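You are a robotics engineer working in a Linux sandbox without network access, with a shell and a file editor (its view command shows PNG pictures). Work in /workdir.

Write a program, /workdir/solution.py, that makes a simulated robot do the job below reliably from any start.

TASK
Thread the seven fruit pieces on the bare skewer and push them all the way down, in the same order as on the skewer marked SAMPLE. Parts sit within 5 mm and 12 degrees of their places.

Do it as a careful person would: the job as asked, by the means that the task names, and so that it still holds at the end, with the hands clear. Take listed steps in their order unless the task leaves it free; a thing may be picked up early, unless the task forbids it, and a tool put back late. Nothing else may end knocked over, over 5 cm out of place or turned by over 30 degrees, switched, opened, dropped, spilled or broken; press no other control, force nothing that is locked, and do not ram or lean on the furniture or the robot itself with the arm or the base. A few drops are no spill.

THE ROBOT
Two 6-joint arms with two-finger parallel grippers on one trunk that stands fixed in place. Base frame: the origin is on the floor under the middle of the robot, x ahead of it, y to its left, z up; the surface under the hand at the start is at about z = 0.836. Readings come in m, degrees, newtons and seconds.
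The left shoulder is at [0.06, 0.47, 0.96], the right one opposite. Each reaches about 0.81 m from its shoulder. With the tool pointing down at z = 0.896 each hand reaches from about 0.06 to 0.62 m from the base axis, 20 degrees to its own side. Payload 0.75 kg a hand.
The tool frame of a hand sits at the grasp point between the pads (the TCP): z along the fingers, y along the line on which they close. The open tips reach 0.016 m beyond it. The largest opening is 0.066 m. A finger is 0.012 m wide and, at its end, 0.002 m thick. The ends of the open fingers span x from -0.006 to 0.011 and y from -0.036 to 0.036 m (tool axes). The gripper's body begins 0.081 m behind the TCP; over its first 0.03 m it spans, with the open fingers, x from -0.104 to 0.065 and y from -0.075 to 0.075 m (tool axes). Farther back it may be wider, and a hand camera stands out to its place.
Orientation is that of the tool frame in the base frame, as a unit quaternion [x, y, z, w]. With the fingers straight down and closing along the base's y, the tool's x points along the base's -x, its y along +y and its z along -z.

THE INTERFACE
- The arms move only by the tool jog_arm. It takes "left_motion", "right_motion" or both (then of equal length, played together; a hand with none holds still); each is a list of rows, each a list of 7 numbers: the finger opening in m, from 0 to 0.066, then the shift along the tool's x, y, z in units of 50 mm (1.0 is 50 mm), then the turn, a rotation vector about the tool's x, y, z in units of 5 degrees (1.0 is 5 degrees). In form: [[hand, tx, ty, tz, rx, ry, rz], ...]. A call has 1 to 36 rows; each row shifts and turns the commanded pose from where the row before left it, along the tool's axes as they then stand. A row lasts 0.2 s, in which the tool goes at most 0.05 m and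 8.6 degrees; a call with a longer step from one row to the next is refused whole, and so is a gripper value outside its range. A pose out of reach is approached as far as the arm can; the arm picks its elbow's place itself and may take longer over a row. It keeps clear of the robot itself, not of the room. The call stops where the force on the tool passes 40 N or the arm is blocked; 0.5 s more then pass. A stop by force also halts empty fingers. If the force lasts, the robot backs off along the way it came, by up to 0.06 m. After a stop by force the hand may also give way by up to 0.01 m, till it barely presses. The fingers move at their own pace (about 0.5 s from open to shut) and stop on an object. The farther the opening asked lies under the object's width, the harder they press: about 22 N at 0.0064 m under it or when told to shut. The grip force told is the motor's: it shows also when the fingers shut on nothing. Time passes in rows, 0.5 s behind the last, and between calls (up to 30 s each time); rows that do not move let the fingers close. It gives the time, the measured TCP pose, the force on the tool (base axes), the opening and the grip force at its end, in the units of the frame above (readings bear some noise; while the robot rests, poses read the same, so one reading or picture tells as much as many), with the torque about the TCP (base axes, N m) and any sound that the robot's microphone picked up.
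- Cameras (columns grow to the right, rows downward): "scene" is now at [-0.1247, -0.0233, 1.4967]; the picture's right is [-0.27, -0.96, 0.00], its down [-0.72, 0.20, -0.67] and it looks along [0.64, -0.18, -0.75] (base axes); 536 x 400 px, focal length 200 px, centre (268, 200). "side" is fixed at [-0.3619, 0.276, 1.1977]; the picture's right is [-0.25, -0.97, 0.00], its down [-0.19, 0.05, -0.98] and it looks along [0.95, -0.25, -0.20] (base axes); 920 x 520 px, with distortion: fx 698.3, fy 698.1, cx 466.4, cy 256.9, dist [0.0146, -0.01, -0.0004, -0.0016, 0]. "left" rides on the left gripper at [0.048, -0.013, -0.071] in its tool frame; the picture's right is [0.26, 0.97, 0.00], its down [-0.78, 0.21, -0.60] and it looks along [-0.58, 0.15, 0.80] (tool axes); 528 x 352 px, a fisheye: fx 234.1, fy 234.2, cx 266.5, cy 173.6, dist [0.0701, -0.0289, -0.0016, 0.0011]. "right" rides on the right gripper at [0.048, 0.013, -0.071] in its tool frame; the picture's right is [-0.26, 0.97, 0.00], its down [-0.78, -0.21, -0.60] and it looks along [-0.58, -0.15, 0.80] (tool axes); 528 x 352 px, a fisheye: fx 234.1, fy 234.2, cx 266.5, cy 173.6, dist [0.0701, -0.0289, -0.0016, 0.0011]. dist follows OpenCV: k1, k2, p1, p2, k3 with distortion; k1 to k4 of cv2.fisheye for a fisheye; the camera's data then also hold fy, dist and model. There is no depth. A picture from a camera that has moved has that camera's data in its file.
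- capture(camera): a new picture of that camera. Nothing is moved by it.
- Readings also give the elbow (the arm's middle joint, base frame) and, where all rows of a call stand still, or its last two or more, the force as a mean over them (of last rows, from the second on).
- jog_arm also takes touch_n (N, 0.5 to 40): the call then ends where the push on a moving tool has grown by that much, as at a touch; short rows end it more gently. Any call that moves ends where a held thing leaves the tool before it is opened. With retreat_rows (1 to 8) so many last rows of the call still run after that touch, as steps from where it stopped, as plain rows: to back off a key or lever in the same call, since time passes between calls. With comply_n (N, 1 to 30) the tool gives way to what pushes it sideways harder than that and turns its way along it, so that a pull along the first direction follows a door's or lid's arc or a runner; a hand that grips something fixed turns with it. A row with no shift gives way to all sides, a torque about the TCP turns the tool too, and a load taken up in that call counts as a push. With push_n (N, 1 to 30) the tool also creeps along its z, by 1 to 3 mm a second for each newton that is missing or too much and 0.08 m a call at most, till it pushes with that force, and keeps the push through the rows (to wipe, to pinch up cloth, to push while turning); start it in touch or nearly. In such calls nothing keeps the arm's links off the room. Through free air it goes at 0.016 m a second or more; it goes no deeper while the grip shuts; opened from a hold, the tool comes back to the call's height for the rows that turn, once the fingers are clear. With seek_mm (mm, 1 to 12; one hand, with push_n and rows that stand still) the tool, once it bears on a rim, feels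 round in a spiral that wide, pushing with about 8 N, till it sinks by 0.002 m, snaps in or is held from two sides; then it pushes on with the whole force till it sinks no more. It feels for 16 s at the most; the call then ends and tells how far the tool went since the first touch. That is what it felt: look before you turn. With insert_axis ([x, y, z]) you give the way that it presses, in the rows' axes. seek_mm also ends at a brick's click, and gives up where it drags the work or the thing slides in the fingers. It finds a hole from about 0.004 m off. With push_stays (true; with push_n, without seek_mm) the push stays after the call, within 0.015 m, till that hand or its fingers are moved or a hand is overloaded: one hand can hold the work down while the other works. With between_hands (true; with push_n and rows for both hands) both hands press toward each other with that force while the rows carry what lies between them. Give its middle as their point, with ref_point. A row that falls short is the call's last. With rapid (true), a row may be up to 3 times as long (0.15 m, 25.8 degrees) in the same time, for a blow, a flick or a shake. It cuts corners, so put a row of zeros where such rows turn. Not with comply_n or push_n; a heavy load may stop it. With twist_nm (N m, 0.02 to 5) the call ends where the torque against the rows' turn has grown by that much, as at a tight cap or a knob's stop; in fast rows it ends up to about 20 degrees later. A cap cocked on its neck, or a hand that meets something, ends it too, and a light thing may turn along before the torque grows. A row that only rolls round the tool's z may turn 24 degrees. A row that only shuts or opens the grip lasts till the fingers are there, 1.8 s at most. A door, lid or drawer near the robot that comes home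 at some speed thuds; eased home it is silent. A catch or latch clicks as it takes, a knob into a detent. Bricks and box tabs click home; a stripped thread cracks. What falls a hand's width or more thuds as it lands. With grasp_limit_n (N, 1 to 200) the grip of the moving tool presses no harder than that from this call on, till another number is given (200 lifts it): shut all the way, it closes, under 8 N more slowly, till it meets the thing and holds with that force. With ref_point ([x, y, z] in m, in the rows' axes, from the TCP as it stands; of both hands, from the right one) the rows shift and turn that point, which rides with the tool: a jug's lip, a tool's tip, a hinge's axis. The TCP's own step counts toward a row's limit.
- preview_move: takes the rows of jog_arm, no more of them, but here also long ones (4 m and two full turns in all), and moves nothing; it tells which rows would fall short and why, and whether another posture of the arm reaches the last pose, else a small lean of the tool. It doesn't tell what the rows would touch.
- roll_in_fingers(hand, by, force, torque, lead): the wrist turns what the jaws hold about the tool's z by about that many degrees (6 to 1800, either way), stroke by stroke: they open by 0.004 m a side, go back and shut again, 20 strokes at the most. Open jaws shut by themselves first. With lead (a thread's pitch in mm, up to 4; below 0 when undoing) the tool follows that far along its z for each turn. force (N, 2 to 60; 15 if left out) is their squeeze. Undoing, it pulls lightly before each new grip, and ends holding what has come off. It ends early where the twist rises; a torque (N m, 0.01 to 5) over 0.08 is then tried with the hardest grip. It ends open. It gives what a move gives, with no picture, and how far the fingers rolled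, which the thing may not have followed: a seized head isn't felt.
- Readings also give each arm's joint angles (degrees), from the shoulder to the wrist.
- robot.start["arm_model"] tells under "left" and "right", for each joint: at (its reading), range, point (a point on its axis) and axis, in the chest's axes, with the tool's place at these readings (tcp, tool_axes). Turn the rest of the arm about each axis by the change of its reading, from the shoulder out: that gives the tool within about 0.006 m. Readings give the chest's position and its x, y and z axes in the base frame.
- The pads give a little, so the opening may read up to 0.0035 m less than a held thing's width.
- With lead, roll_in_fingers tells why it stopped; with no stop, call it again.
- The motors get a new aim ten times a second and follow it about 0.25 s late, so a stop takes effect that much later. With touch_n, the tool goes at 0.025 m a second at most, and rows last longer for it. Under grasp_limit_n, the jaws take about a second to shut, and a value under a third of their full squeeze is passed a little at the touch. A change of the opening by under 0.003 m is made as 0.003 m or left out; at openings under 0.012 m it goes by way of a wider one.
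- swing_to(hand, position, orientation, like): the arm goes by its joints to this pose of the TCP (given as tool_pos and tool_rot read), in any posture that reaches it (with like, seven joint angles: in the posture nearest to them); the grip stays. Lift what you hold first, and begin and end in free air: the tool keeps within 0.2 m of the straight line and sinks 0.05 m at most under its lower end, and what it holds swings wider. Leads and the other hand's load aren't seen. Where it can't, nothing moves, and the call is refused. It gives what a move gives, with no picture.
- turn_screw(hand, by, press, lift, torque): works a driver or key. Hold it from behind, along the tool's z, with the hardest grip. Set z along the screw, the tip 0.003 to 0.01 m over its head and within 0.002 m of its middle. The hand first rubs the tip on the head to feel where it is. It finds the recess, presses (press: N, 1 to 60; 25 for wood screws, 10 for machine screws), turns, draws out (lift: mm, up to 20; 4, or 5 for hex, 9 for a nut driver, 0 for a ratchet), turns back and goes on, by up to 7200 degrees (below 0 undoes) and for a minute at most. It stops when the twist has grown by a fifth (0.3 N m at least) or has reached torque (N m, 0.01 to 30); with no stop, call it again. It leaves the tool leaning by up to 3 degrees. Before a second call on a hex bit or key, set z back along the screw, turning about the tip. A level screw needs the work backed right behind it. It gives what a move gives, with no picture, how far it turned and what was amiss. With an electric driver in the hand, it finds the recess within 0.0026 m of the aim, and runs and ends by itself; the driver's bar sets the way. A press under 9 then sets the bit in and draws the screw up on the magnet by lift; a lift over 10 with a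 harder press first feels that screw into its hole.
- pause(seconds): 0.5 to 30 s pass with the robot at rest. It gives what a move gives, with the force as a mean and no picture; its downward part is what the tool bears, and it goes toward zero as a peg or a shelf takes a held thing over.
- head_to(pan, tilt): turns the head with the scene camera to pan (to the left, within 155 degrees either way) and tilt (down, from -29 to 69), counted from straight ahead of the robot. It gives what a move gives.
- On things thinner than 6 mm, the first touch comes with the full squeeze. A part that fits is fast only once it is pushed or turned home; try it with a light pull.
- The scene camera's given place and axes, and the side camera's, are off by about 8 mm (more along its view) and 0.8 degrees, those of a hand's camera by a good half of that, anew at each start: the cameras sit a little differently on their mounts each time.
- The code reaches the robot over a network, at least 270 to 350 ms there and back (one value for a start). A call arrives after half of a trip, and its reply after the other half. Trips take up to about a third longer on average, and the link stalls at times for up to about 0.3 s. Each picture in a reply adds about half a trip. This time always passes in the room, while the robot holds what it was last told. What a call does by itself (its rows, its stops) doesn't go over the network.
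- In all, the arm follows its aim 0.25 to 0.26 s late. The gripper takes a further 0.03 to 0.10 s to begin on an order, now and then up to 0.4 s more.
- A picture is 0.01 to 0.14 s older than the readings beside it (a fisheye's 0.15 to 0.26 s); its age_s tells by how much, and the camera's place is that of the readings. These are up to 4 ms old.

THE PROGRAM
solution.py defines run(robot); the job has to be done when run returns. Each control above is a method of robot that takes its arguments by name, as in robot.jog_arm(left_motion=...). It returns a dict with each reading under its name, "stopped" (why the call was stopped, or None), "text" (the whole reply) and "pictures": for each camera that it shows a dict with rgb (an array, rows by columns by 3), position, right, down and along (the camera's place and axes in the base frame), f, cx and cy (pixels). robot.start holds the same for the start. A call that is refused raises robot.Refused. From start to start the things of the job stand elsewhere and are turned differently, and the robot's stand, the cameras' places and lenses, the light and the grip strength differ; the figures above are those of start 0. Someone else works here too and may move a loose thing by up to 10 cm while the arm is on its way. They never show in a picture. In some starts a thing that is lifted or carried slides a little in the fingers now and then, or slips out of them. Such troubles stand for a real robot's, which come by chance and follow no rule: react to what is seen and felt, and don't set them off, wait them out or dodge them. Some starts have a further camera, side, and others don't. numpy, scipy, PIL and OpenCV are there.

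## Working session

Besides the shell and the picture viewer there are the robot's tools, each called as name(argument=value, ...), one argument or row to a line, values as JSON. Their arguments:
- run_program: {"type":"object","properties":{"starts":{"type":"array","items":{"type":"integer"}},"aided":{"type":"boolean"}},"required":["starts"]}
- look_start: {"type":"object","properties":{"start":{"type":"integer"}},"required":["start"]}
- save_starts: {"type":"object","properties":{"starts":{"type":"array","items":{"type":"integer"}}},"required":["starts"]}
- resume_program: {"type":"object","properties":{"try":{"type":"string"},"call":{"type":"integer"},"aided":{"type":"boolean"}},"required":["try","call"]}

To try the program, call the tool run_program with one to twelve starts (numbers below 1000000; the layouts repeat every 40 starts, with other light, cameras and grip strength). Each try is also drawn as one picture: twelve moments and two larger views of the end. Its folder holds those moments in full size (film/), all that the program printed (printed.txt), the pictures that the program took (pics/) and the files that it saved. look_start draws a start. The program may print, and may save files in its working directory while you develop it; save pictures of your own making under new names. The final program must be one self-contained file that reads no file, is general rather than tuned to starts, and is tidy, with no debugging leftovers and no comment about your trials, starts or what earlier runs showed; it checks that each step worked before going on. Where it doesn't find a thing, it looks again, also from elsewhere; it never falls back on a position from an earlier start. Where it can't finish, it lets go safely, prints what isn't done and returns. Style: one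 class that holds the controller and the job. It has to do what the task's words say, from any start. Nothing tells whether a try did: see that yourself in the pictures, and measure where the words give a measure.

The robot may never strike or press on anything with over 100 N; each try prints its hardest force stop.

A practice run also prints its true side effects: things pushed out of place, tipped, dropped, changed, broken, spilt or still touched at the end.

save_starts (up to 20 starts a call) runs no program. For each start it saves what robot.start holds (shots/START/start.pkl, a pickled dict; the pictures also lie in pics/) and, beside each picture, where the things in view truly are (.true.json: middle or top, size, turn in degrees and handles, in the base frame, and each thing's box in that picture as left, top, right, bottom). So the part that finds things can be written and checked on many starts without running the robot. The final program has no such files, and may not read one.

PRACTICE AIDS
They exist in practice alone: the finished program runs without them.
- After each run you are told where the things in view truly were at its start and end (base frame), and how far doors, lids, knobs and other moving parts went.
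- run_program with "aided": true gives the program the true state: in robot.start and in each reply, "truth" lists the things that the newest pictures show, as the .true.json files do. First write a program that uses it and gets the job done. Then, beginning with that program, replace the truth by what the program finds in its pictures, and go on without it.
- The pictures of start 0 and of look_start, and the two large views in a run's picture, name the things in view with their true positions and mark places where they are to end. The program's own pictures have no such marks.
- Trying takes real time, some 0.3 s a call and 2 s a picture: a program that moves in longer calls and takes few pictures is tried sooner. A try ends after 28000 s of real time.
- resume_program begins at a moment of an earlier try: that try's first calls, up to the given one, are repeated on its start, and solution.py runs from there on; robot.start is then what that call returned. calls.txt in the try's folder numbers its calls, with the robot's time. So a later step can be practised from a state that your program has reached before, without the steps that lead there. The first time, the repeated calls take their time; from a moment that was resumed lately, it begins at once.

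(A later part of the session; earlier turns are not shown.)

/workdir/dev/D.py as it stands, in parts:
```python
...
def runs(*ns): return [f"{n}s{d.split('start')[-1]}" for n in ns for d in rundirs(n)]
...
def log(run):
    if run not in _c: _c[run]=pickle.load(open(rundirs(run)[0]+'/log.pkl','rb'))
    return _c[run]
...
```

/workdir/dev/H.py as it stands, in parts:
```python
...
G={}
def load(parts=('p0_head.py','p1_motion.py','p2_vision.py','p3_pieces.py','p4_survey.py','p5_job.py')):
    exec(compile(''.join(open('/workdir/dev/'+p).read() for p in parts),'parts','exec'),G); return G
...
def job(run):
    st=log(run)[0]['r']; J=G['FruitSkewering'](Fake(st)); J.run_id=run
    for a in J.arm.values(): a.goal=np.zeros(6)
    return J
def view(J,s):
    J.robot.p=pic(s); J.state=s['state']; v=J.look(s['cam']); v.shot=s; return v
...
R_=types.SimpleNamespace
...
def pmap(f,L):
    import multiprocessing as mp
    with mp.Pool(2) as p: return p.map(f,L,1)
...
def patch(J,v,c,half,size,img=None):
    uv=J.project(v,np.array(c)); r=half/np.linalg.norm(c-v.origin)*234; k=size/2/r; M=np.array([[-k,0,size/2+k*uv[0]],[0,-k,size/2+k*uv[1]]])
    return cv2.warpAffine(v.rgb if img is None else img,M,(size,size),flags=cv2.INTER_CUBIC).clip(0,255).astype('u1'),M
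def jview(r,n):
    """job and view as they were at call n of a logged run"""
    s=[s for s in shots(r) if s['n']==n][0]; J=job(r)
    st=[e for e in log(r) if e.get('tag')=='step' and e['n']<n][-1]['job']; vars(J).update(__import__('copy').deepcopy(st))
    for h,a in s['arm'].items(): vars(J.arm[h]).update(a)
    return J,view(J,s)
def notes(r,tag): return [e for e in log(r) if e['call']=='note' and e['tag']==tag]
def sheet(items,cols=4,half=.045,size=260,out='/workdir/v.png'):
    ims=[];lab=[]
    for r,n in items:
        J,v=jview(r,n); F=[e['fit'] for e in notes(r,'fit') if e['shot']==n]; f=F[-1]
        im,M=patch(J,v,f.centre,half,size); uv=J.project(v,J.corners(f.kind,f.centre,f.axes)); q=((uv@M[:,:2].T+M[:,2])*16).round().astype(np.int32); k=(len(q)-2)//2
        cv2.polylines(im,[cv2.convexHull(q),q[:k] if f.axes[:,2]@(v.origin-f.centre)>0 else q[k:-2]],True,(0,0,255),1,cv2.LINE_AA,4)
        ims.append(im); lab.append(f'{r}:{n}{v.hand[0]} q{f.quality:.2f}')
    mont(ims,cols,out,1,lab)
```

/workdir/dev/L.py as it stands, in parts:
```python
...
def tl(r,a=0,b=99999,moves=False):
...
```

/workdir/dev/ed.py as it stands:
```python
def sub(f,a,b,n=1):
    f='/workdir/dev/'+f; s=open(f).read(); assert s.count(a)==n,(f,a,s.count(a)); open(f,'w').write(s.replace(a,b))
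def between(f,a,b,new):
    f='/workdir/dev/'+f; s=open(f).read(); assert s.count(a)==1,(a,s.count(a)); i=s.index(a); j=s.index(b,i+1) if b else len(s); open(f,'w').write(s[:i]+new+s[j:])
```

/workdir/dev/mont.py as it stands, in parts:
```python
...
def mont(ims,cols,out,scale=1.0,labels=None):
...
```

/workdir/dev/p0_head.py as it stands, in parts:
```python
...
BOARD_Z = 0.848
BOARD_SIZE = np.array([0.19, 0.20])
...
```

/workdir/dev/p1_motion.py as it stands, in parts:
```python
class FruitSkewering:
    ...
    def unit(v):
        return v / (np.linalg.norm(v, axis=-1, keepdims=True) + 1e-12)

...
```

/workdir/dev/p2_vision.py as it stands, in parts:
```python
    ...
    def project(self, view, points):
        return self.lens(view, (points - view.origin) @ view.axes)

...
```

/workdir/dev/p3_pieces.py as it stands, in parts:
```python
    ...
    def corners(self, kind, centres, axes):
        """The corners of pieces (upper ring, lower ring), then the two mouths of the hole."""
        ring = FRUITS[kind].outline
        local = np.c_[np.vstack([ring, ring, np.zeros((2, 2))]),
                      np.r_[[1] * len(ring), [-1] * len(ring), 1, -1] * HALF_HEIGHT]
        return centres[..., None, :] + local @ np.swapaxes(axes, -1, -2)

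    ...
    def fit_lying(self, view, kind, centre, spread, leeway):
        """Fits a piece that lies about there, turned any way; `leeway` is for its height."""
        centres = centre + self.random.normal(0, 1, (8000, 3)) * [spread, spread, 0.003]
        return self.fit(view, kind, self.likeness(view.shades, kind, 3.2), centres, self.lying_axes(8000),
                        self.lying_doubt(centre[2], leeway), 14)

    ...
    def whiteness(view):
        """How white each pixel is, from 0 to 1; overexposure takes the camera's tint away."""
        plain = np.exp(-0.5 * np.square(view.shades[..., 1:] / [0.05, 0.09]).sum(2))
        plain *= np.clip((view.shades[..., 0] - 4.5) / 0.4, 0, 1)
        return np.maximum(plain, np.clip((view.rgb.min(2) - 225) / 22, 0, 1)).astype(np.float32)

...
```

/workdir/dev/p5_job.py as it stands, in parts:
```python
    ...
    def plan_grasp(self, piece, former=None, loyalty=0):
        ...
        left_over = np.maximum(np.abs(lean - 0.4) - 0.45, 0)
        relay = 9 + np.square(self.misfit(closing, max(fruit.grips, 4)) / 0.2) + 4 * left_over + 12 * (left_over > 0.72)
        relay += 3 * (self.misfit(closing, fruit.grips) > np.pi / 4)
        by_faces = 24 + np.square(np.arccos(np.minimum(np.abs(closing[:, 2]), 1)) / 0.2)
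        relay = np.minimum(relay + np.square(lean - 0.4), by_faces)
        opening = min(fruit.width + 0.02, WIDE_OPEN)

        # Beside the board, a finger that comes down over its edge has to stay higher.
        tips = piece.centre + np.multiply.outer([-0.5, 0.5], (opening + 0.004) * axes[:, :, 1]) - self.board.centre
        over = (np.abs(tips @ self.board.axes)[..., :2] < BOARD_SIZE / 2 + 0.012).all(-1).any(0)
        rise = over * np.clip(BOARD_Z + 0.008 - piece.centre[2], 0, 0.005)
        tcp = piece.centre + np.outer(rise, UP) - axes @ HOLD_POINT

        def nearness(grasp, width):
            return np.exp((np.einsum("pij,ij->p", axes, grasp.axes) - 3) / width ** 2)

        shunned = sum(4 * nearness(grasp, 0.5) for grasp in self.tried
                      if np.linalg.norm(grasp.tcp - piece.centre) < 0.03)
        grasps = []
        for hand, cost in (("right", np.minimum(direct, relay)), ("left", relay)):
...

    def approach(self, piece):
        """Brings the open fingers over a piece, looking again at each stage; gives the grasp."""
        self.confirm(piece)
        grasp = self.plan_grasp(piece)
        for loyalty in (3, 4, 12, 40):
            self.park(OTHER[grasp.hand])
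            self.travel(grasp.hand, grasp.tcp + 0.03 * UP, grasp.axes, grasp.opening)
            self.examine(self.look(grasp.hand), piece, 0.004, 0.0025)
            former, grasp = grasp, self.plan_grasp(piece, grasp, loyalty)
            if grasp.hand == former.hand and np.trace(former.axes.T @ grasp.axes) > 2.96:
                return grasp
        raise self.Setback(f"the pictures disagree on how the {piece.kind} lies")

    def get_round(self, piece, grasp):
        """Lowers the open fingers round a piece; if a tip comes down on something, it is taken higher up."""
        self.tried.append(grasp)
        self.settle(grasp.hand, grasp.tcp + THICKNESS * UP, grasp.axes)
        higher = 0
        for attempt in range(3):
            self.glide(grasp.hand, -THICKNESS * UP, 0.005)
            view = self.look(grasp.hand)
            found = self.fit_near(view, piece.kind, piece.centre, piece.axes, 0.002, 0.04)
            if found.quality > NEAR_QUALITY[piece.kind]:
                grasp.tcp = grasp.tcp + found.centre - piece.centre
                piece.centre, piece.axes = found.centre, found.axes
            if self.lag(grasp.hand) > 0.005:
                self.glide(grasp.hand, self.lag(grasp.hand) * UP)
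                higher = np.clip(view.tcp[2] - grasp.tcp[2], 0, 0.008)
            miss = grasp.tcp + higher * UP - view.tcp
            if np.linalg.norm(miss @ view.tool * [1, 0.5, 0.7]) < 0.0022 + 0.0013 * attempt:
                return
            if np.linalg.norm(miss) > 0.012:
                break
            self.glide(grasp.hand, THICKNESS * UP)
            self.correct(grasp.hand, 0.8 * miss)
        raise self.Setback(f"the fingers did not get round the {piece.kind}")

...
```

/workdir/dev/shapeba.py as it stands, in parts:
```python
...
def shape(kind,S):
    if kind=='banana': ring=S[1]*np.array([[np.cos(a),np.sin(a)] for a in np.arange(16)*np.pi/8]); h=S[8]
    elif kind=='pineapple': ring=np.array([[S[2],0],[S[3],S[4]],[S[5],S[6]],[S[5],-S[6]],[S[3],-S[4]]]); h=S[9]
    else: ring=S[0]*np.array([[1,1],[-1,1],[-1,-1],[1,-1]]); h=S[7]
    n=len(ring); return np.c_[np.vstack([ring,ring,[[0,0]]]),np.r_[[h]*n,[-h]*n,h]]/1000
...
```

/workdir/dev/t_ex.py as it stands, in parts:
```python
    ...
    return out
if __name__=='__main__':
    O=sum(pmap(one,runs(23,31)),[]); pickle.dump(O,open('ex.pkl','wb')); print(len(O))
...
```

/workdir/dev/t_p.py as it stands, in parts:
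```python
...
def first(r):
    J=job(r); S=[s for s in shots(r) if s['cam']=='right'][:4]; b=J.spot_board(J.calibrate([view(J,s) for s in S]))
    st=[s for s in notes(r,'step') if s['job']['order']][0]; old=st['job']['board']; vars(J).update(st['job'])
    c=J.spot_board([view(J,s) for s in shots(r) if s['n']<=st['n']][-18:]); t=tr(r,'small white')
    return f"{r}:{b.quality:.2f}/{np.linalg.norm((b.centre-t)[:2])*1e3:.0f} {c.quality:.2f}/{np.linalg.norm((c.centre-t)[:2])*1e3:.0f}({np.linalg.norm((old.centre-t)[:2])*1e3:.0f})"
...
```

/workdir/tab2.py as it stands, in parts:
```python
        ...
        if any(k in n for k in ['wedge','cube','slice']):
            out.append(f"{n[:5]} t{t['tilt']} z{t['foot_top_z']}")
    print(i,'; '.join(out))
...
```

```bash
cd /workdir/dev; python3 - <<'E' 2>&1 | cut -c1-330
from L import *
for r in runs(33):
    st=[e['n'] for e in notes(r,'step')]
    for e in notes(r,'setback'):
        if 'where one was seen' in e['why']: continue
        i=max(k for k,n in enumerate(st) if n<e['n'])
        a=st[i-1] if 'left the tool' in e['why'] else st[i]
        print('##',r,end=' '); tl(r,a,e['n']+1)
E
cat t_m.py
```

```text
## 33s1025 
--374 n6  |379l q1.05 t85 Gl52/-66 |381l q0.88 t77 |381l q0.89 t78 Gl52/-68. |384l q0.68 t79[3.2 -0.5 0.7] w29 |387l q0.49 t89[-1.7 1.4 3.6] !!the pineapple is not seen in the fingers. w18
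--388 n6 
## 33s1034 
--346 n6  |351r q1.07 t2 Gl12/-108 |354l q1.12 t1 Gr48/70 |357r q0.84 t27 |357r q0.96 t1 Gl40/70 |360l q1.00 t7 Gl40/70. |363l q0.72 t3[-7.7 2.3 9.3] !!the fingers did not get round the pineapple.
--364 n6 
## 33s1038 
--202 n3  |206r q1.28 t18 Gr44/2 |208r q0.97 t24 |208r q1.06 t29 Gr44/8. |211r q0.88 t20[9.8 1.0 -1.7]. |216r q1.04 t22[6.3 2.6 8.5]. |220r q1.04 t22[7.2 -0.1 7.6] w17 |224r q0.31 t24 !!the pineapple is not seen in the fingers. w0
## 33s1038 
--381 n6  |385r q1.30 t16 Gr48/-2 |387r q0.85 t35 |387r q0.98 t30 Gr44/8.. |391r q0.76 t29[8.0 1.1 4.4]. |396r q0.86 t29[7.4 2.8 4.5] w28 |399r q0.29 t30[9.2 1.2 5.4] !!the pineapple is not seen in the fingers. w0
## 33s1038 
--404 n6  |408r q1.29 t15 Gr48/-2 |410r q0.77 t28 |410r q0.93 t28 Gr44/12 |412r q0.83 t17 |412r q0.86 t25 Gl40/-36 |415l q0.75 t1 |415l q0.97 t20 Gl40/-32.. |419l q0.75 t24[4.2 1.3 4.9] w36 |422l q0.93 t19[3.4 0.8 4.6]
--422 n6 . STOP@425 !!stopped in row 1 (left hand): the held thing left the tool; t w0
## 33s1065 
--326 n4 . |332r q1.00 t3 w40
--341 n5  |345r q1.36 t22 Gr4/-110 |347r q1.29 t29 Gr4/-110. |350r q1.18 t27[0.7 0.6 -0.4] w26 STOP@352 !!stopped in row 6 (right hand): the held thing left the tool; w0
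## 33s1065 
--427 n6  |431l q1.03 t85 Gl52/2 |433l q0.80 t62 |433l q0.86 t62 Gl36/-26 |435l q0.92 t84 |435l q0.85 t48 Gl52/-64 |437l q0.69 t77 |437l q0.75 t84 Gl52/-62. |440l q0.54 t76[2.5 -0.6 2.5] w28 |443l q0.53 t81[4.2 1.3 3.7] !!the pineapple is not seen in the fingers. w18
--444 n6 
## 33s1074 
--360 n6  |365r q1.07 t4 Gr48/68 |367r q0.68 t11 |367r q0.66 t6 Gl16/162 |370l q0.57 t2 |370l q0.92 t1 Gr48/72 |373r q0.91 t0 |373r q1.00 t1 Gl44/72 |376l q0.88 t6 |376l q0.88 t6 Gl44/72. |379l q0.57 t3[-7.5 3.2 7.9]. |383l q0.58 t4[-8.8 2.0 8.6] w30 |387l q0.57 t6[2.1 1.9 2.1] !!the pineapple is not seen in the fingers. w30
## 33s1078 
--198 n3  |202r q1.34 t19 Gr44/2 |204r q0.79 t30 |204r q0.97 t28 Gr44/12.. |208r q0.68 t26[3.8 2.0 7.4]. |213r q0.84 t26[5.2 1.4 7.3] w27 |216r q0.24 t26[4.5 1.2 8.4] !!the pineapple is not seen in the fingers. w0
## 33s1118  |46r q0.30 t0 |46r q0.30 t0 !!no pineapple where one was seen.
--46 n0  |48r q1.21 t11 Gr48/-0 |50r q0.77 t26 |50r q0.81 t25 Gr40/36 |52r q1.10 t24 Gr44/6 |54r q0.98 t24 |54r q1.01 t28 Gr44/6. |57r q0.86 t25[8.4 -0.7 7.3]. |62r q0.94 t25[4.5 1.2 8.6] w27 |65r q0.24 t25[7.6 -0.3 10.4] !!the pineapple is not seen in the fingers. w0
## 33s1118 
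--231 n3 
--235 n3  |237r q1.29 t17 Gr48/-2 |239r q0.82 t22 |239r q0.92 t29 Gr44/10 |241r q0.84 t27 |241r q0.95 t24[20.3 6.2 3.9] Gr44/8. |244r q0.73 t25[6.7 -3.5 3.7]. |249r q0.83 t26[2.6 1.3 7.8] w26 STOP@251 !!stopped in row 4 (right hand): the held thing left the tool; w0
## 33s1118 
--260 n3  |262r q1.21 t21 Gr48/-2 |264r q0.76 t22 |264r q0.74 t24 Gr48/-2.. |268r q0.79 t22[6.1 -0.9 6.0]. |272r q0.76 t22[3.9 -0.1 5.1] w20 |275r q0.44 t6[10.4 -5.5 9.3] !!the pineapple is not seen in the fingers. w0
## 33s1158 
--197 n2 . |203r q0.73 t1. |205r q0.73 t1 w40
--215 n3  |219r q1.27 t20 Gr44/4 |221r q0.96 t26 |221r q1.04 t26 Gr44/10. |224r q0.74 t26[6.0 0.1 3.8] w22 STOP@227 !!stopped in row 4 (right hand): the held thing left the tool; w0
## 33s1158 
--389 n6  |391r q1.33 t17 Gr48/-2 |393r q0.80 t23 |393r q0.92 t25 Gr44/8.. |397r q0.62 t24[9.7 -0.7 6.3]. |402r q0.66 t25[7.2 -0.9 11.0]. |406r q0.67 t26[10.0 0.4 7.6] w9 w51 !!the fingers did not close on the pineapple.
--410 n6 
## 33s1158 
--410 n6  |412r q1.22 t17 Gr48/-2 |414r q0.86 t23 |414r q0.91 t26 Gr48/-2.. |418r q0.50 t23[1.8 -1.5 0.9]. |422r q0.48 t22[2.8 1.4 0.2] w35 |426r q0.77 t23[3.5 -2.2 1.1]
--426 n6  STOP@429. !!stopped in row 2 (right hand): the held thing left the tool; w0
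"""when did things move (aided runs)"""
from H import *
r,name=sys.argv[1:3]; last=None
for e in log(r):
    T=[t for t in e.get('r',{}).get('truth') or [] if name in t['name']]
    if T:
        c=T[0]['centre']
        if last is None or np.linalg.norm(np.subtract(c,last[1]))>.0025: print(last and last[0],'->',e['n'],c,T[0]['yaw'],e.get('stack',[''])[1:5])
        last=(e['n'],c)
```

```bash
cd /workdir/dev; python3 - <<'E' 2>&1 | cut -c1-250
from H import *
for r in ('32s1038','33s1158'):
  seen={}
  for e in log(r):
    for t in e.get('r',{}).get('truth') or []:
        if any(k in t['name'] for k in('dish','tray','board','stand')) or ('wedge' in t['name'] and t['centre'][0]>.51 and t['centre'][2]<.87):
            c=np.array(t['centre'])
            if t['name'] not in seen or np.linalg.norm(c-seen[t['name']])>.0015:
                print(r,e['n'],t['name'],c,t['size'],t['yaw'],t['tilt'],t['foot_top_z']); seen[t['name']]=c
ims=[];lab=[]
for r,n in [('32s1038',366),('32s1038',374),('32s1038',448),('33s1158',224),('33s1158',397),('33s1158',402)]:
    J,v=jview(r,n); f=[e['fit'] for e in notes(r,'fit') if e['shot']==n][-1]
    im,M=patch(J,v,f.centre,.05,500); uv=J.project(v,J.corners(f.kind,f.centre,f.axes)); q=((uv@M[:,:2].T+M[:,2])*16).round().astype(np.int32)
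    cv2.polylines(im,[cv2.convexHull(q)],True,(0,0,255),1,cv2.LINE_AA,4); ims.append(im); lab.append(f'{r}:{n}')
mont(ims,3,'/workdir/v.png',1,lab)
E
```

```text
32s1038 0 pineapple wedge [0.543 0.026 0.847] [0.032, 0.034, 0.019] 92.0 25 [0.831, 0.863]
32s1038 0 small white fruit board [0.43  0.025 0.844] [0.2, 0.19, 0.008] -90.0 0 [0.84, 0.848]
32s1038 10 small dish [ 0.625 -0.015  0.845] [0.1, 0.134, 0.009] -90.0 0 [0.84, 0.849]
32s1038 27 lolly mould stand [0.64  0.165 0.863] [0.192, 0.104, 0.046] -90.0 0 [0.84, 0.886]
32s1038 365 small dish [ 0.627 -0.014  0.844] [0.1, 0.134, 0.009] -90.0 0 [0.84, 0.849]
32s1038 377 small dish [ 0.624 -0.014  0.844] [0.1, 0.134, 0.009] -90.0 0 [0.84, 0.849]
32s1038 379 small dish [ 0.619 -0.021  0.845] [0.1, 0.134, 0.009] -95.0 0 [0.84, 0.849]
32s1038 386 small dish [ 0.621 -0.02   0.844] [0.1, 0.134, 0.009] -96.0 0 [0.84, 0.849]
32s1038 390 small dish [ 0.619 -0.018  0.844] [0.1, 0.134, 0.009] -96.0 0 [0.84, 0.849]
32s1038 392 small dish [ 0.614 -0.023  0.845] [0.1, 0.134, 0.009] -100.0 0 [0.84, 0.849]
32s1038 393 small white fruit board [0.428 0.025 0.844] [0.2, 0.19, 0.008] -90.0 0 [0.84, 0.848]
32s1038 399 small dish [ 0.616 -0.022  0.844] [0.1, 0.134, 0.009] -100.0 0 [0.84, 0.849]
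32s1038 419 small dish [ 0.614 -0.022  0.845] [0.1, 0.134, 0.009] -100.0 0 [0.84, 0.849]
32s1038 423 pineapple wedge [0.54  0.026 0.847] [0.032, 0.034, 0.019] 95.0 25 [0.831, 0.864]
32s1038 423 small dish [ 0.61  -0.025  0.845] [0.1, 0.134, 0.009] -102.0 0 [0.84, 0.849]
32s1038 445 pineapple wedge [0.538 0.026 0.847] [0.032, 0.034, 0.019] 93.0 25 [0.831, 0.863]
32s1038 445 small dish [ 0.608 -0.027  0.845] [0.1, 0.134, 0.009] -103.0 0 [0.84, 0.849]
32s1038 447 small dish [ 0.609 -0.026  0.844] [0.1, 0.134, 0.009] -103.0 0 [0.84, 0.849]
32s1038 449 small dish [ 0.608 -0.027  0.845] [0.1, 0.134, 0.009] -103.0 0 [0.84, 0.849]
32s1038 450 small white fruit board [0.426 0.025 0.844] [0.2, 0.19, 0.008] -90.0 0 [0.84, 0.848]
32s1038 463 small dish [ 0.609 -0.026  0.844] [0.1, 0.134, 0.009] -104.0 0 [0.84, 0.849]
32s1038 467 small dish [ 0.611 -0.024  0.844] [0.1, 0.134, 0.009] -104.0 0 [0.84, 0.849]
32s1038 469 small dish [ 0.609 -0.025  0.845] [0.1, 0.134, 0.009] -104.0 0 [0.84, 0.849]
32s1038 475 small dish [ 0.61  -0.024  0.844] [0.1, 0.134, 0.009] -104.0 0 [0.84, 0.849]
32s1038 481 small dish [ 0.608 -0.024  0.845] [0.1, 0.134, 0.009] -104.0 0 [0.84, 0.849]
32s1038 497 small dish [ 0.61  -0.023  0.844] [0.1, 0.134, 0.009] -104.0 0 [0.84, 0.849]
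33s1158 0 pineapple wedge [0.543 0.026 0.847] [0.032, 0.034, 0.019] 92.0 25 [0.831, 0.863]
33s1158 0 small white fruit board [0.43  0.025 0.844] [0.2, 0.19, 0.008] -90.0 0 [0.84, 0.848]
33s1158 10 small dish [ 0.625 -0.015  0.845] [0.1, 0.134, 0.009] -90.0 0 [0.84, 0.849]
33s1158 27 lolly mould stand [0.64  0.165 0.863] [0.192, 0.104, 0.046] -90.0 0 [0.84, 0.886]
33s1158 225 small dish [ 0.623 -0.018  0.845] [0.1, 0.134, 0.009] -92.0 0 [0.84, 0.849]
33s1158 226 pineapple wedge [0.541 0.026 0.847] [0.032, 0.034, 0.019] 90.0 26 [0.831, 0.862]
33s1158 226 small dish [ 0.62  -0.017  0.845] [0.1, 0.134, 0.009] -96.0 0 [0.84, 0.849]
33s1158 227 pineapple wedge [0.533 0.027 0.847] [0.032, 0.034, 0.019] 82.0 25 [0.831, 0.864]
33s1158 227 small dish [ 0.62  -0.019  0.845] [0.1, 0.134, 0.009] -95.0 0 [0.84, 0.849]
33s1158 233 small white fruit board [0.423 0.024 0.844] [0.2, 0.19, 0.008] -89.0 0 [0.84, 0.848]
33s1158 408 pineapple wedge [0.532 0.025 0.848] [0.032, 0.034, 0.019] 79.0 39 [0.829, 0.867]
33s1158 408 small dish [ 0.619 -0.021  0.845] [0.1, 0.134, 0.009] -93.0 0 [0.84, 0.849]
33s1158 409 pineapple wedge [0.53  0.027 0.847] [0.032, 0.034, 0.019] 82.0 25 [0.831, 0.864]
33s1158 409 small dish [ 0.627 -0.013  0.845] [0.1, 0.134, 0.009] -83.0 0 [0.84, 0.849]
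33s1158 413 small white fruit board [0.42  0.025 0.844] [0.2, 0.19, 0.008] -89.0 0 [0.84, 0.848]
33s1158 424 small white fruit board [0.418 0.024 0.844] [0.2, 0.19, 0.008] -89.0 0 [0.84, 0.848]
```

View /workdir/v.png

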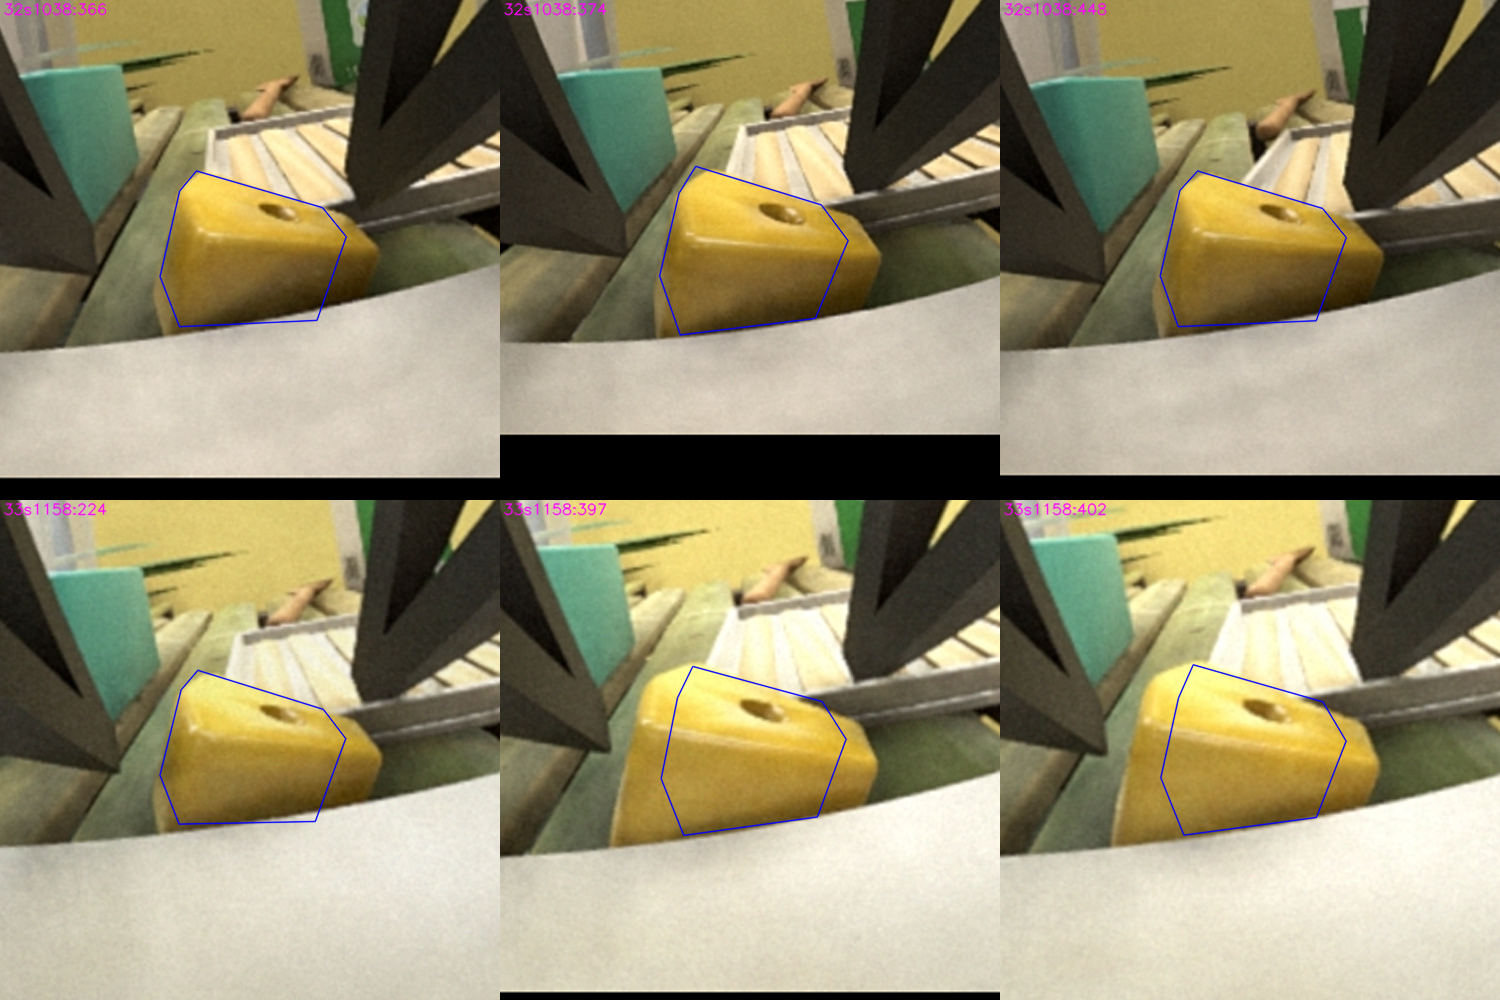

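```bash
cd /workdir/dev; python3 - <<'E'
from ed import *
f='p5_job.py'
sub(f,'''        tips = piece.centre + np.multiply.outer([-0.5, 0.5], (opening + 0.004) * axes[:, :, 1]) - self.board.centre
        over = (np.abs(tips @ self.board.axes)[..., :2] < BOARD_SIZE / 2 + 0.012).all(-1).any(0)
        rise = over * np.clip(BOARD_Z + 0.008 - piece.centre[2], 0, 0.005)
''','''        tips = piece.centre + np.multiply.outer([-0.5, 0.5], (opening + 0.004) * axes[:, :, 1])
        rise = self.over_board(tips, 0.012).any(0) * np.clip(BOARD_Z + 0.008 - piece.centre[2], 0, 0.005)
''')
s=open('p3_pieces.py').read()
s+='''
    def over_board(self, points, margin):
        return (np.abs((points - self.board.centre) @ self.board.axes)[..., :2] < BOARD_SIZE / 2 + margin).all(-1)

    def mask_board(self, view, piece):
        """The board can hide the foot of a piece that lies beyond it; its edge must not pass for the piece's."""
        line = piece.centre + np.outer([0, 0.035], self.unit((view.origin - piece.centre) * [1, 1, 0]))
        if self.over_board(line, 0.003).tolist() == [False, True]:
            middle, front = self.project(view, line)
            nearer = (np.indices(view.free.shape[::-1]).T - middle) @ (front - middle) > 0
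            board = nearer & (self.whiteness(view) > 0.3)
            view.free *= 1 - cv2.dilate(board.astype(np.uint8), np.ones((7, 7), np.uint8))
'''
open('p3_pieces.py','w').write(s)
E
cat > t_mb.py <<'E'
from H import *
import copy
def items():
    out=[]
    for r in runs(28,29,30,31,32,33):
        try: L=log(r)
        except Exception: continue
        J=job(r); board=None; seen=set(); first=None
        for e in L:
            if e.get('tag')=='step': board=e['job']['board']; first=None
            if e.get('tag')=='fit' and e['who'] in('examine','approach','get_round') and e['shot'] not in seen:
                seen.add(e['shot']); f=e['fit']; J.board=board
                if first is None: first=f
                line=first.centre+np.outer([0,.035],J.unit((e['origin']-first.centre)*[1,1,0]))
                if J.over_board(line,.003).tolist()==[False,True]: out.append((r,e['shot'],first.centre,f.kind,e['who'],e['by']))
    return out
def one(it):
    r,n,c,kind,who,by=it; J,v=jview(r,n); old=[e['fit'] for e in notes(r,'fit') if e['shot']==n][-1]
    J.mask_board(v,R_(centre=c)); f=J.fit_lying(v,kind,c,.004,.004)
    im,M=patch(J,v,f.centre,.04,200,v.rgb*(.55+.45*v.free[...,None]))
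    for g,col in((old,(255,0,0)),(f,(0,0,255))):
        uv=J.project(v,J.corners(g.kind,g.centre,g.axes)); q=((uv@M[:,:2].T+M[:,2])*16).round().astype(np.int32); cv2.polylines(im,[cv2.convexHull(q)],True,col,1,cv2.LINE_AA,4)
    t=lambda g:np.degrees(np.arccos(abs(g.axes[2,2])))
    return im,f'{r}:{n} {old.quality:.2f}>{f.quality:.2f}',(np.linalg.norm(old.centre-c)*1000,np.linalg.norm(f.centre-c)*1000,t(old),t(f),old.quality,f.quality)
if __name__=='__main__':
    I=items(); print(len(I)); from collections import Counter; print(Counter((i[0],i[3][:4]) for i in I))
    cnt=Counter(); K=[]
    for i in I:
        k=(i[0],i[3],tuple(np.round(i[2][:2]/.04)))
        cnt[k]+=1
        if cnt[k] in(1,2,3): K.append(i)
    R=pmap(one,K); pickle.dump((K,R),open('/tmp/mb.pkl','wb'))
    for k,x in zip(K,R): print(x[1],k[3][:4],k[5][:7],np.round(x[2][:4],0))
    mont([x[0] for x in R][:56],8,'/workdir/v.png',1,[x[1] for x in R][:56])
E
timeout 560 python3 t_mb.py
```

```text
278
Counter({('32s1038', 'pine'): 43, ('32s1025', 'pine'): 21, ('33s1118', 'pine'): 18, ('33s1038', 'pine'): 14, ('32s1034', 'pine'): 12, ('33s1158', 'pine'): 12, ('31s1034', 'pine'): 11, ('33s1078', 'pine'): 9, ('33s1074', 'pine'): 8, ('33s1034', 'pine'): 7, ('33s1065', 'pine'): 7, ('31s1039', 'wate'): 6, ('32s1013', 'pine'): 6, ('32s1038', 'wate'): 6, ('33s1038', 'wate'): 6, ('33s1078', 'wate'): 6, ('31s1019', 'pine'): 5, ('33s1025', 'pine'): 5, ('33s1118', 'wate'): 5, ('33s1158', 'wate'): 5, ('31s1019', 'wate'): 4, ('31s66', 'hone'): 4, ('32s1016', 'pine'): 4, ('32s106', 'hone'): 4, ('32s66', 'hone'): 4, ('33s1078', 'hone'): 4, ('31s1010', 'wate'): 3, ('31s1048', 'bana'): 3, ('31s1048', 'wate'): 3, ('32s1016', 'hone'): 3, ('32s1030', 'wate'): 3, ('32s1038', 'hone'): 3, ('33s1038', 'hone'): 3, ('33s1118',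 'hone'): 3, ('31s1005', 'pine'): 2, ('31s1011', 'bana'): 2, ('31s1039', 'pine'): 2, ('31s66', 'pine'): 2, ('31s68', 'wate'): 2, ('31s68', 'pine'): 2, ('32s1009', 'pine'): 2, ('31s1031', 'wate'): 1, ('31s63', 'pine'): 1, ('32s1009', 'wate'): 1, ('32s1047', 'pine'): 1})
31s1005:218 1.03>0.99 pine approac [ 4.  2. 63. 88.]
31s1005:221 1.06>0.98 pine pick_up [ 5.  2. 62. 84.]
31s1010:284 1.22>1.25 wate confirm [0. 3. 9. 5.]
31s1010:286 1.24>1.24 wate approac [4. 4. 1. 1.]
31s1010:289 1.06>0.92 wate pick_up [ 4. 13.  1.  3.]
31s1011:141 0.92>0.87 bana approac [ 2.  1. 27. 22.]
31s1011:143 0.95>0.82 bana pick_up [ 2.  1. 28. 25.]
31s1019:98 1.33>1.17 wate confirm [ 0.  5. 36. 35.]
31s1019:100 1.21>1.01 wate approac [ 2. 11. 58. 34.]
31s1019:103 0.86>0.88 wate pick_up [13. 40. 55. 71.]
31s1019:241 1.20>1.03 pine approac [ 5.  5. 25. 25.]
31s1019:244 1.21>1.03 pine pick_up [ 6.  6. 25. 25.]
31s1019:427 1.11>1.13 pine approac [ 1.  4. 19.  6.]
31s1031:301 1.36>1.37 wate confirm [0. 0. 2. 2.]
31s1034:374 1.08>0.87 pine confirm [0. 3. 4. 3.]
31s1034:381 1.02>0.89 pine confirm [ 0. 18.  3.  3.]
31s1034:388 0.96>0.84 pine confirm [ 0. 19.  5.  4.]
31s1039:48 1.25>1.25 pine approac [1. 1. 0. 2.]
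31s1039:51 1.28>1.27 pine pick_up [1. 1. 1. 2.]
31s1039:124 1.34>1.30 wate confirm [ 0.  2. 35. 36.]
31s1039:126 1.23>1.16 wate approac [ 4.  6. 48. 51.]
31s1039:129 1.00>1.01 wate pick_up [ 3.  9. 47. 34.]
31s1039:352 1.38>1.25 wate approac [ 2.  1. 20. 20.]
31s1039:354 1.47>1.21 wate pick_up [ 1.  1. 20. 20.]
31s1039:356 1.44>1.24 wate pick_up [ 2.  3. 19. 19.]
31s1048:145 0.87>0.80 bana confirm [ 0.  1. 17. 16.]
31s1048:147 0.67>0.65 bana approac [ 2.  2. 19. 19.]
31s1048:150 0.45>0.73 bana pick_up [ 2.  4. 18.  2.]
31s1048:320 1.17>1.08 wate confirm [ 0.  1. 88. 90.]
31s1048:322 1.32>1.15 wate approac [ 2.  3. 89. 89.]
31s1048:324 1.03>1.04 wate pick_up [ 2.  2. 88. 87.]
31s63:48 1.12>1.04 pine approac [ 2.  1. 28. 25.]
31s66:247 1.11>0.85 pine approac [ 2.  2. 39. 34.]
31s66:249 1.16>0.88 pine pick_up [ 2.  2. 40. 34.]
31s66:326 1.25>1.17 hone confirm [ 0.  1. 34. 34.]
31s66:329 0.94>0.97 hone approac [ 4.  4. 46. 40.]
31s66:332 0.59>0.65 hone pick_up [ 4. 29. 46. 54.]
31s68:328 1.23>1.24 wate approac [ 2.  2. 16. 15.]
31s68:330 1.09>1.24 wate pick_up [ 2.  2. 15.  3.]
31s68:394 1.10>1.06 pine approac [ 5.  7. 23. 16.]
31s68:397 1.13>1.01 pine pick_up [ 5.  6. 22. 19.]
32s1009:49 1.11>0.99 pine approac [ 3.  5. 21. 21.]
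32s1009:52 1.07>0.96 pine pick_up [ 2.  1. 20. 21.]
32s1009:120 1.38>1.13 wate confirm [0. 1. 9. 6.]
32s1013:46 1.16>1.06 pine confirm [ 0.  1. 11. 15.]
32s1013:49 1.31>1.16 pine approac [4. 4. 4. 4.]
32s1013:52 1.21>1.05 pine pick_up [3. 2. 4. 4.]
32s1013:234 1.14>1.05 pine confirm [ 0.  3. 16. 15.]
32s1013:236 1.02>0.99 pine approac [ 1.  1. 19. 21.]
32s1013:239 0.85>0.80 pine pick_up [ 1.  1. 18. 18.]
32s1016:48 1.35>1.27 pine confirm [0. 2. 5. 5.]
32s1016:50 1.17>1.16 pine approac [2. 2. 2. 2.]
32s1016:54 1.06>0.94 pine pick_up [3. 2. 2. 1.]
32s1016:202 1.22>1.22 pine confirm [0. 0. 2. 2.]
32s1016:274 1.17>1.12 hone confirm [ 0.  0. 39. 39.]
32s1016:276 1.07>0.84 hone approac [ 1.  9. 48. 46.]
32s1016:279 0.86>0.80 hone pick_up [ 1.  1. 44. 35.]
32s1025:49 1.24>1.16 pine approac [1. 1. 3. 3.]
32s1025:52 1.08>1.11 pine pick_up [3. 3. 2. 1.]
32s1025:232 1.00>0.74 pine confirm [ 5.  5. 85. 86.]
32s1025:234 0.95>0.85 pine approac [17.  9. 58. 85.]
32s1025:236 0.91>0.83 pine approac [ 5.  5. 81. 79.]
32s1030:326 1.06>0.96 wate approac [ 2.  4. 29. 30.]
32s1030:329 1.05>0.97 wate pick_up [ 1.  2. 32. 35.]
32s1030:333 1.11>0.99 wate pick_up [ 2.  5. 33. 33.]
32s1034:203 1.20>0.94 pine approac [ 3.  3. 23. 24.]
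32s1034:206 1.18>0.91 pine pick_up [ 3.  5. 22. 21.]
32s1034:359 1.06>0.97 pine confirm [0. 9. 8. 3.]
32s1034:361 0.91>0.77 pine approac [12.  4.  1.  3.]
32s1034:364 1.01>1.00 pine approac [12. 12.  6.  1.]
32s1038:97 1.17>1.02 wate confirm [ 0.  4. 20. 20.]
32s1038:99 1.09>1.12 wate approac [ 6.  7. 24. 24.]
32s1038:102 1.11>1.07 wate pick_up [ 8.  6. 23. 12.]
32s1038:250 1.21>0.91 hone confirm [0. 7. 8. 2.]
32s1038:252 1.12>0.95 hone approac [3. 2. 1. 3.]
32s1038:256 1.06>0.81 hone pick_up [3. 5. 2. 4.]
32s1038:301 1.14>1.06 wate approac [ 2.  5. 82. 65.]
32s1038:304 1.18>1.16 wate pick_up [ 3.  2. 76. 76.]
32s1038:360 1.28>1.16 pine confirm [ 0.  2. 15. 16.]
32s1038:362 1.07>0.98 pine approac [17.  3. 24. 24.]
32s1038:366 0.85>0.82 pine pick_up [20. 13. 24. 26.]
32s1047:216 1.21>1.14 pine confirm [ 0.  2. 15. 16.]
32s106:301 1.16>1.16 hone confirm [ 0.  3. 27. 40.]
32s106:303 1.01>1.00 hone approac [ 3.  2. 51. 41.]
32s106:306 0.92>0.95 hone pick_up [ 4.  4. 49. 39.]
32s66:298 1.13>1.14 hone confirm [ 0.  1. 26. 27.]
32s66:300 0.87>1.01 hone approac [16.  1. 45. 37.]
32s66:303 0.82>0.93 hone pick_up [ 3.  3. 49. 37.]
33s1025:49 1.21>1.15 pine approac [2. 2. 3. 3.]
33s1025:53 1.10>1.12 pine pick_up [3. 3. 2. 1.]
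33s1025:379 1.05>0.82 pine confirm [ 0.  1. 85. 86.]
33s1025:381 0.89>0.79 pine approac [ 3.  3. 78. 84.]
33s1025:384 0.68>0.84 pine pick_up [ 2.  6. 79. 87.]
33s1034:49 1.19>0.93 pine approac [ 1.  1. 23. 23.]
33s1034:52 1.18>0.89 pine pick_up [ 2.  5. 21. 21.]
33s1034:351 1.07>0.93 pine confirm [0. 4. 2. 2.]
33s1034:357 0.96>0.76 pine approac [7. 3. 1. 5.]
33s1034:360 1.00>0.95 pine approac [ 6. 16.  7.  2.]
33s1038:102 1.21>1.01 wate confirm [ 0.  0. 20. 21.]
33s1038:104 1.12>1.13 wate approac [ 6.  6. 23. 23.]
33s1038:108 1.12>1.05 wate pick_up [ 8.  5. 23. 25.]
33s1038:206 1.28>1.13 pine confirm [ 0.  1. 18. 26.]
33s1038:208 1.06>0.97 pine approac [19.  2. 29. 23.]
33s1038:211 0.88>0.86 pine pick_up [13.  9. 20. 20.]
33s1038:276 1.20>0.92 hone confirm [0. 6. 6. 1.]
33s1038:278 1.15>0.94 hone approac [3. 3. 3. 3.]
33s1038:282 1.02>0.84 hone pick_up [3. 4. 3. 2.]
33s1038:323 1.07>1.08 wate approac [ 2.  3. 74. 76.]
33s1038:326 1.22>1.13 wate pick_up [ 2.  1. 77. 77.]
33s1065:227 1.20>1.18 pine approac [1. 1. 3. 3.]
33s1065:230 1.10>1.10 pine pick_up [2. 2. 1. 1.]
33s1065:431 1.03>0.75 pine confirm [ 0.  7. 85. 79.]
33s1065:433 0.86>0.92 pine approac [21.  3. 62. 89.]
33s1065:435 0.85>0.65 pine approac [ 4.  0. 48. 43.]
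33s1074:49 1.15>0.93 pine approac [ 0.  1. 23. 23.]
33s1074:52 1.08>0.91 pine pick_up [ 1.  3. 21. 21.]
33s1074:365 1.07>0.97 pine confirm [0. 5. 4. 6.]
33s1074:367 0.66>0.72 pine approac [37.  7.  6.  4.]
33s1074:373 1.00>0.90 pine approac [ 9. 13.  1.  2.]
33s1078:103 1.11>1.05 wate approac [ 3.  4. 60. 70.]
33s1078:107 1.08>1.07 wate pick_up [ 4.  3. 55. 72.]
33s1078:202 1.34>1.14 pine confirm [ 0.  2. 19. 28.]
33s1078:204 0.97>0.85 pine approac [30.  4. 28. 27.]
33s1078:208 0.68>0.85 pine pick_up [33.  1. 26. 24.]
33s1078:297 1.17>0.88 hone confirm [0. 3. 9. 8.]
33s1078:299 1.13>1.01 hone approac [3. 3. 3. 3.]
33s1078:302 1.01>0.83 hone pick_up [5. 5. 1. 1.]
33s1078:348 1.13>0.91 wate confirm [ 0.  7. 24. 24.]
33s1078:350 1.09>1.10 wate approac [ 3.  3. 22. 22.]
33s1078:354 1.09>1.09 wate pick_up [ 1.  3. 21. 11.]
33s1118:48 1.21>1.09 pine confirm [ 0.  4. 11. 18.]
33s1118:50 0.81>0.86 pine approac [18.  3. 25. 25.]
33s1118:52 1.10>0.97 pine approac [ 6.  5. 24. 27.]
33s1118:118 1.21>0.96 wate confirm [ 0.  3. 19. 19.]
33s1118:120 1.13>1.12 wate approac [ 4.  3. 23. 23.]
33s1118:123 1.15>1.09 wate pick_up [ 6.  5. 23. 12.]
33s1118:237 1.29>1.10 pine confirm [ 0.  2. 17. 20.]
33s1118:239 0.92>0.90 pine approac [32.  3. 29. 22.]
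33s1118:241 0.95>0.93 pine approac [17.  3. 24. 23.]
33s1118:352 1.15>0.86 hone confirm [0. 3. 6. 4.]
33s1118:354 1.17>0.91 hone approac [3. 4. 3. 2.]
33s1118:357 1.16>0.85 hone pick_up [3. 4. 3. 3.]
33s1118:403 1.13>0.97 wate approac [ 2.  6. 80. 74.]
33s1118:406 1.28>1.19 wate pick_up [ 3.  2. 77. 76.]
33s1158:104 1.12>0.98 wate approac [ 2.  2. 79. 79.]
33s1158:107 1.20>1.12 wate pick_up [ 2.  2. 77. 76.]
33s1158:219 1.27>1.12 pine confirm [ 0.  2. 20. 30.]
33s1158:221 1.04>0.94 pine approac [21.  1. 26. 23.]
33s1158:224 0.74>0.75 pine pick_up [21. 10. 26. 25.]
33s1158:333 1.15>0.93 wate confirm [ 0.  1. 21. 26.]
33s1158:335 1.13>1.06 wate approac [ 3.  2. 21. 20.]
33s1158:339 1.13>1.11 wate pick_up [ 3.  3. 21. 13.]
```

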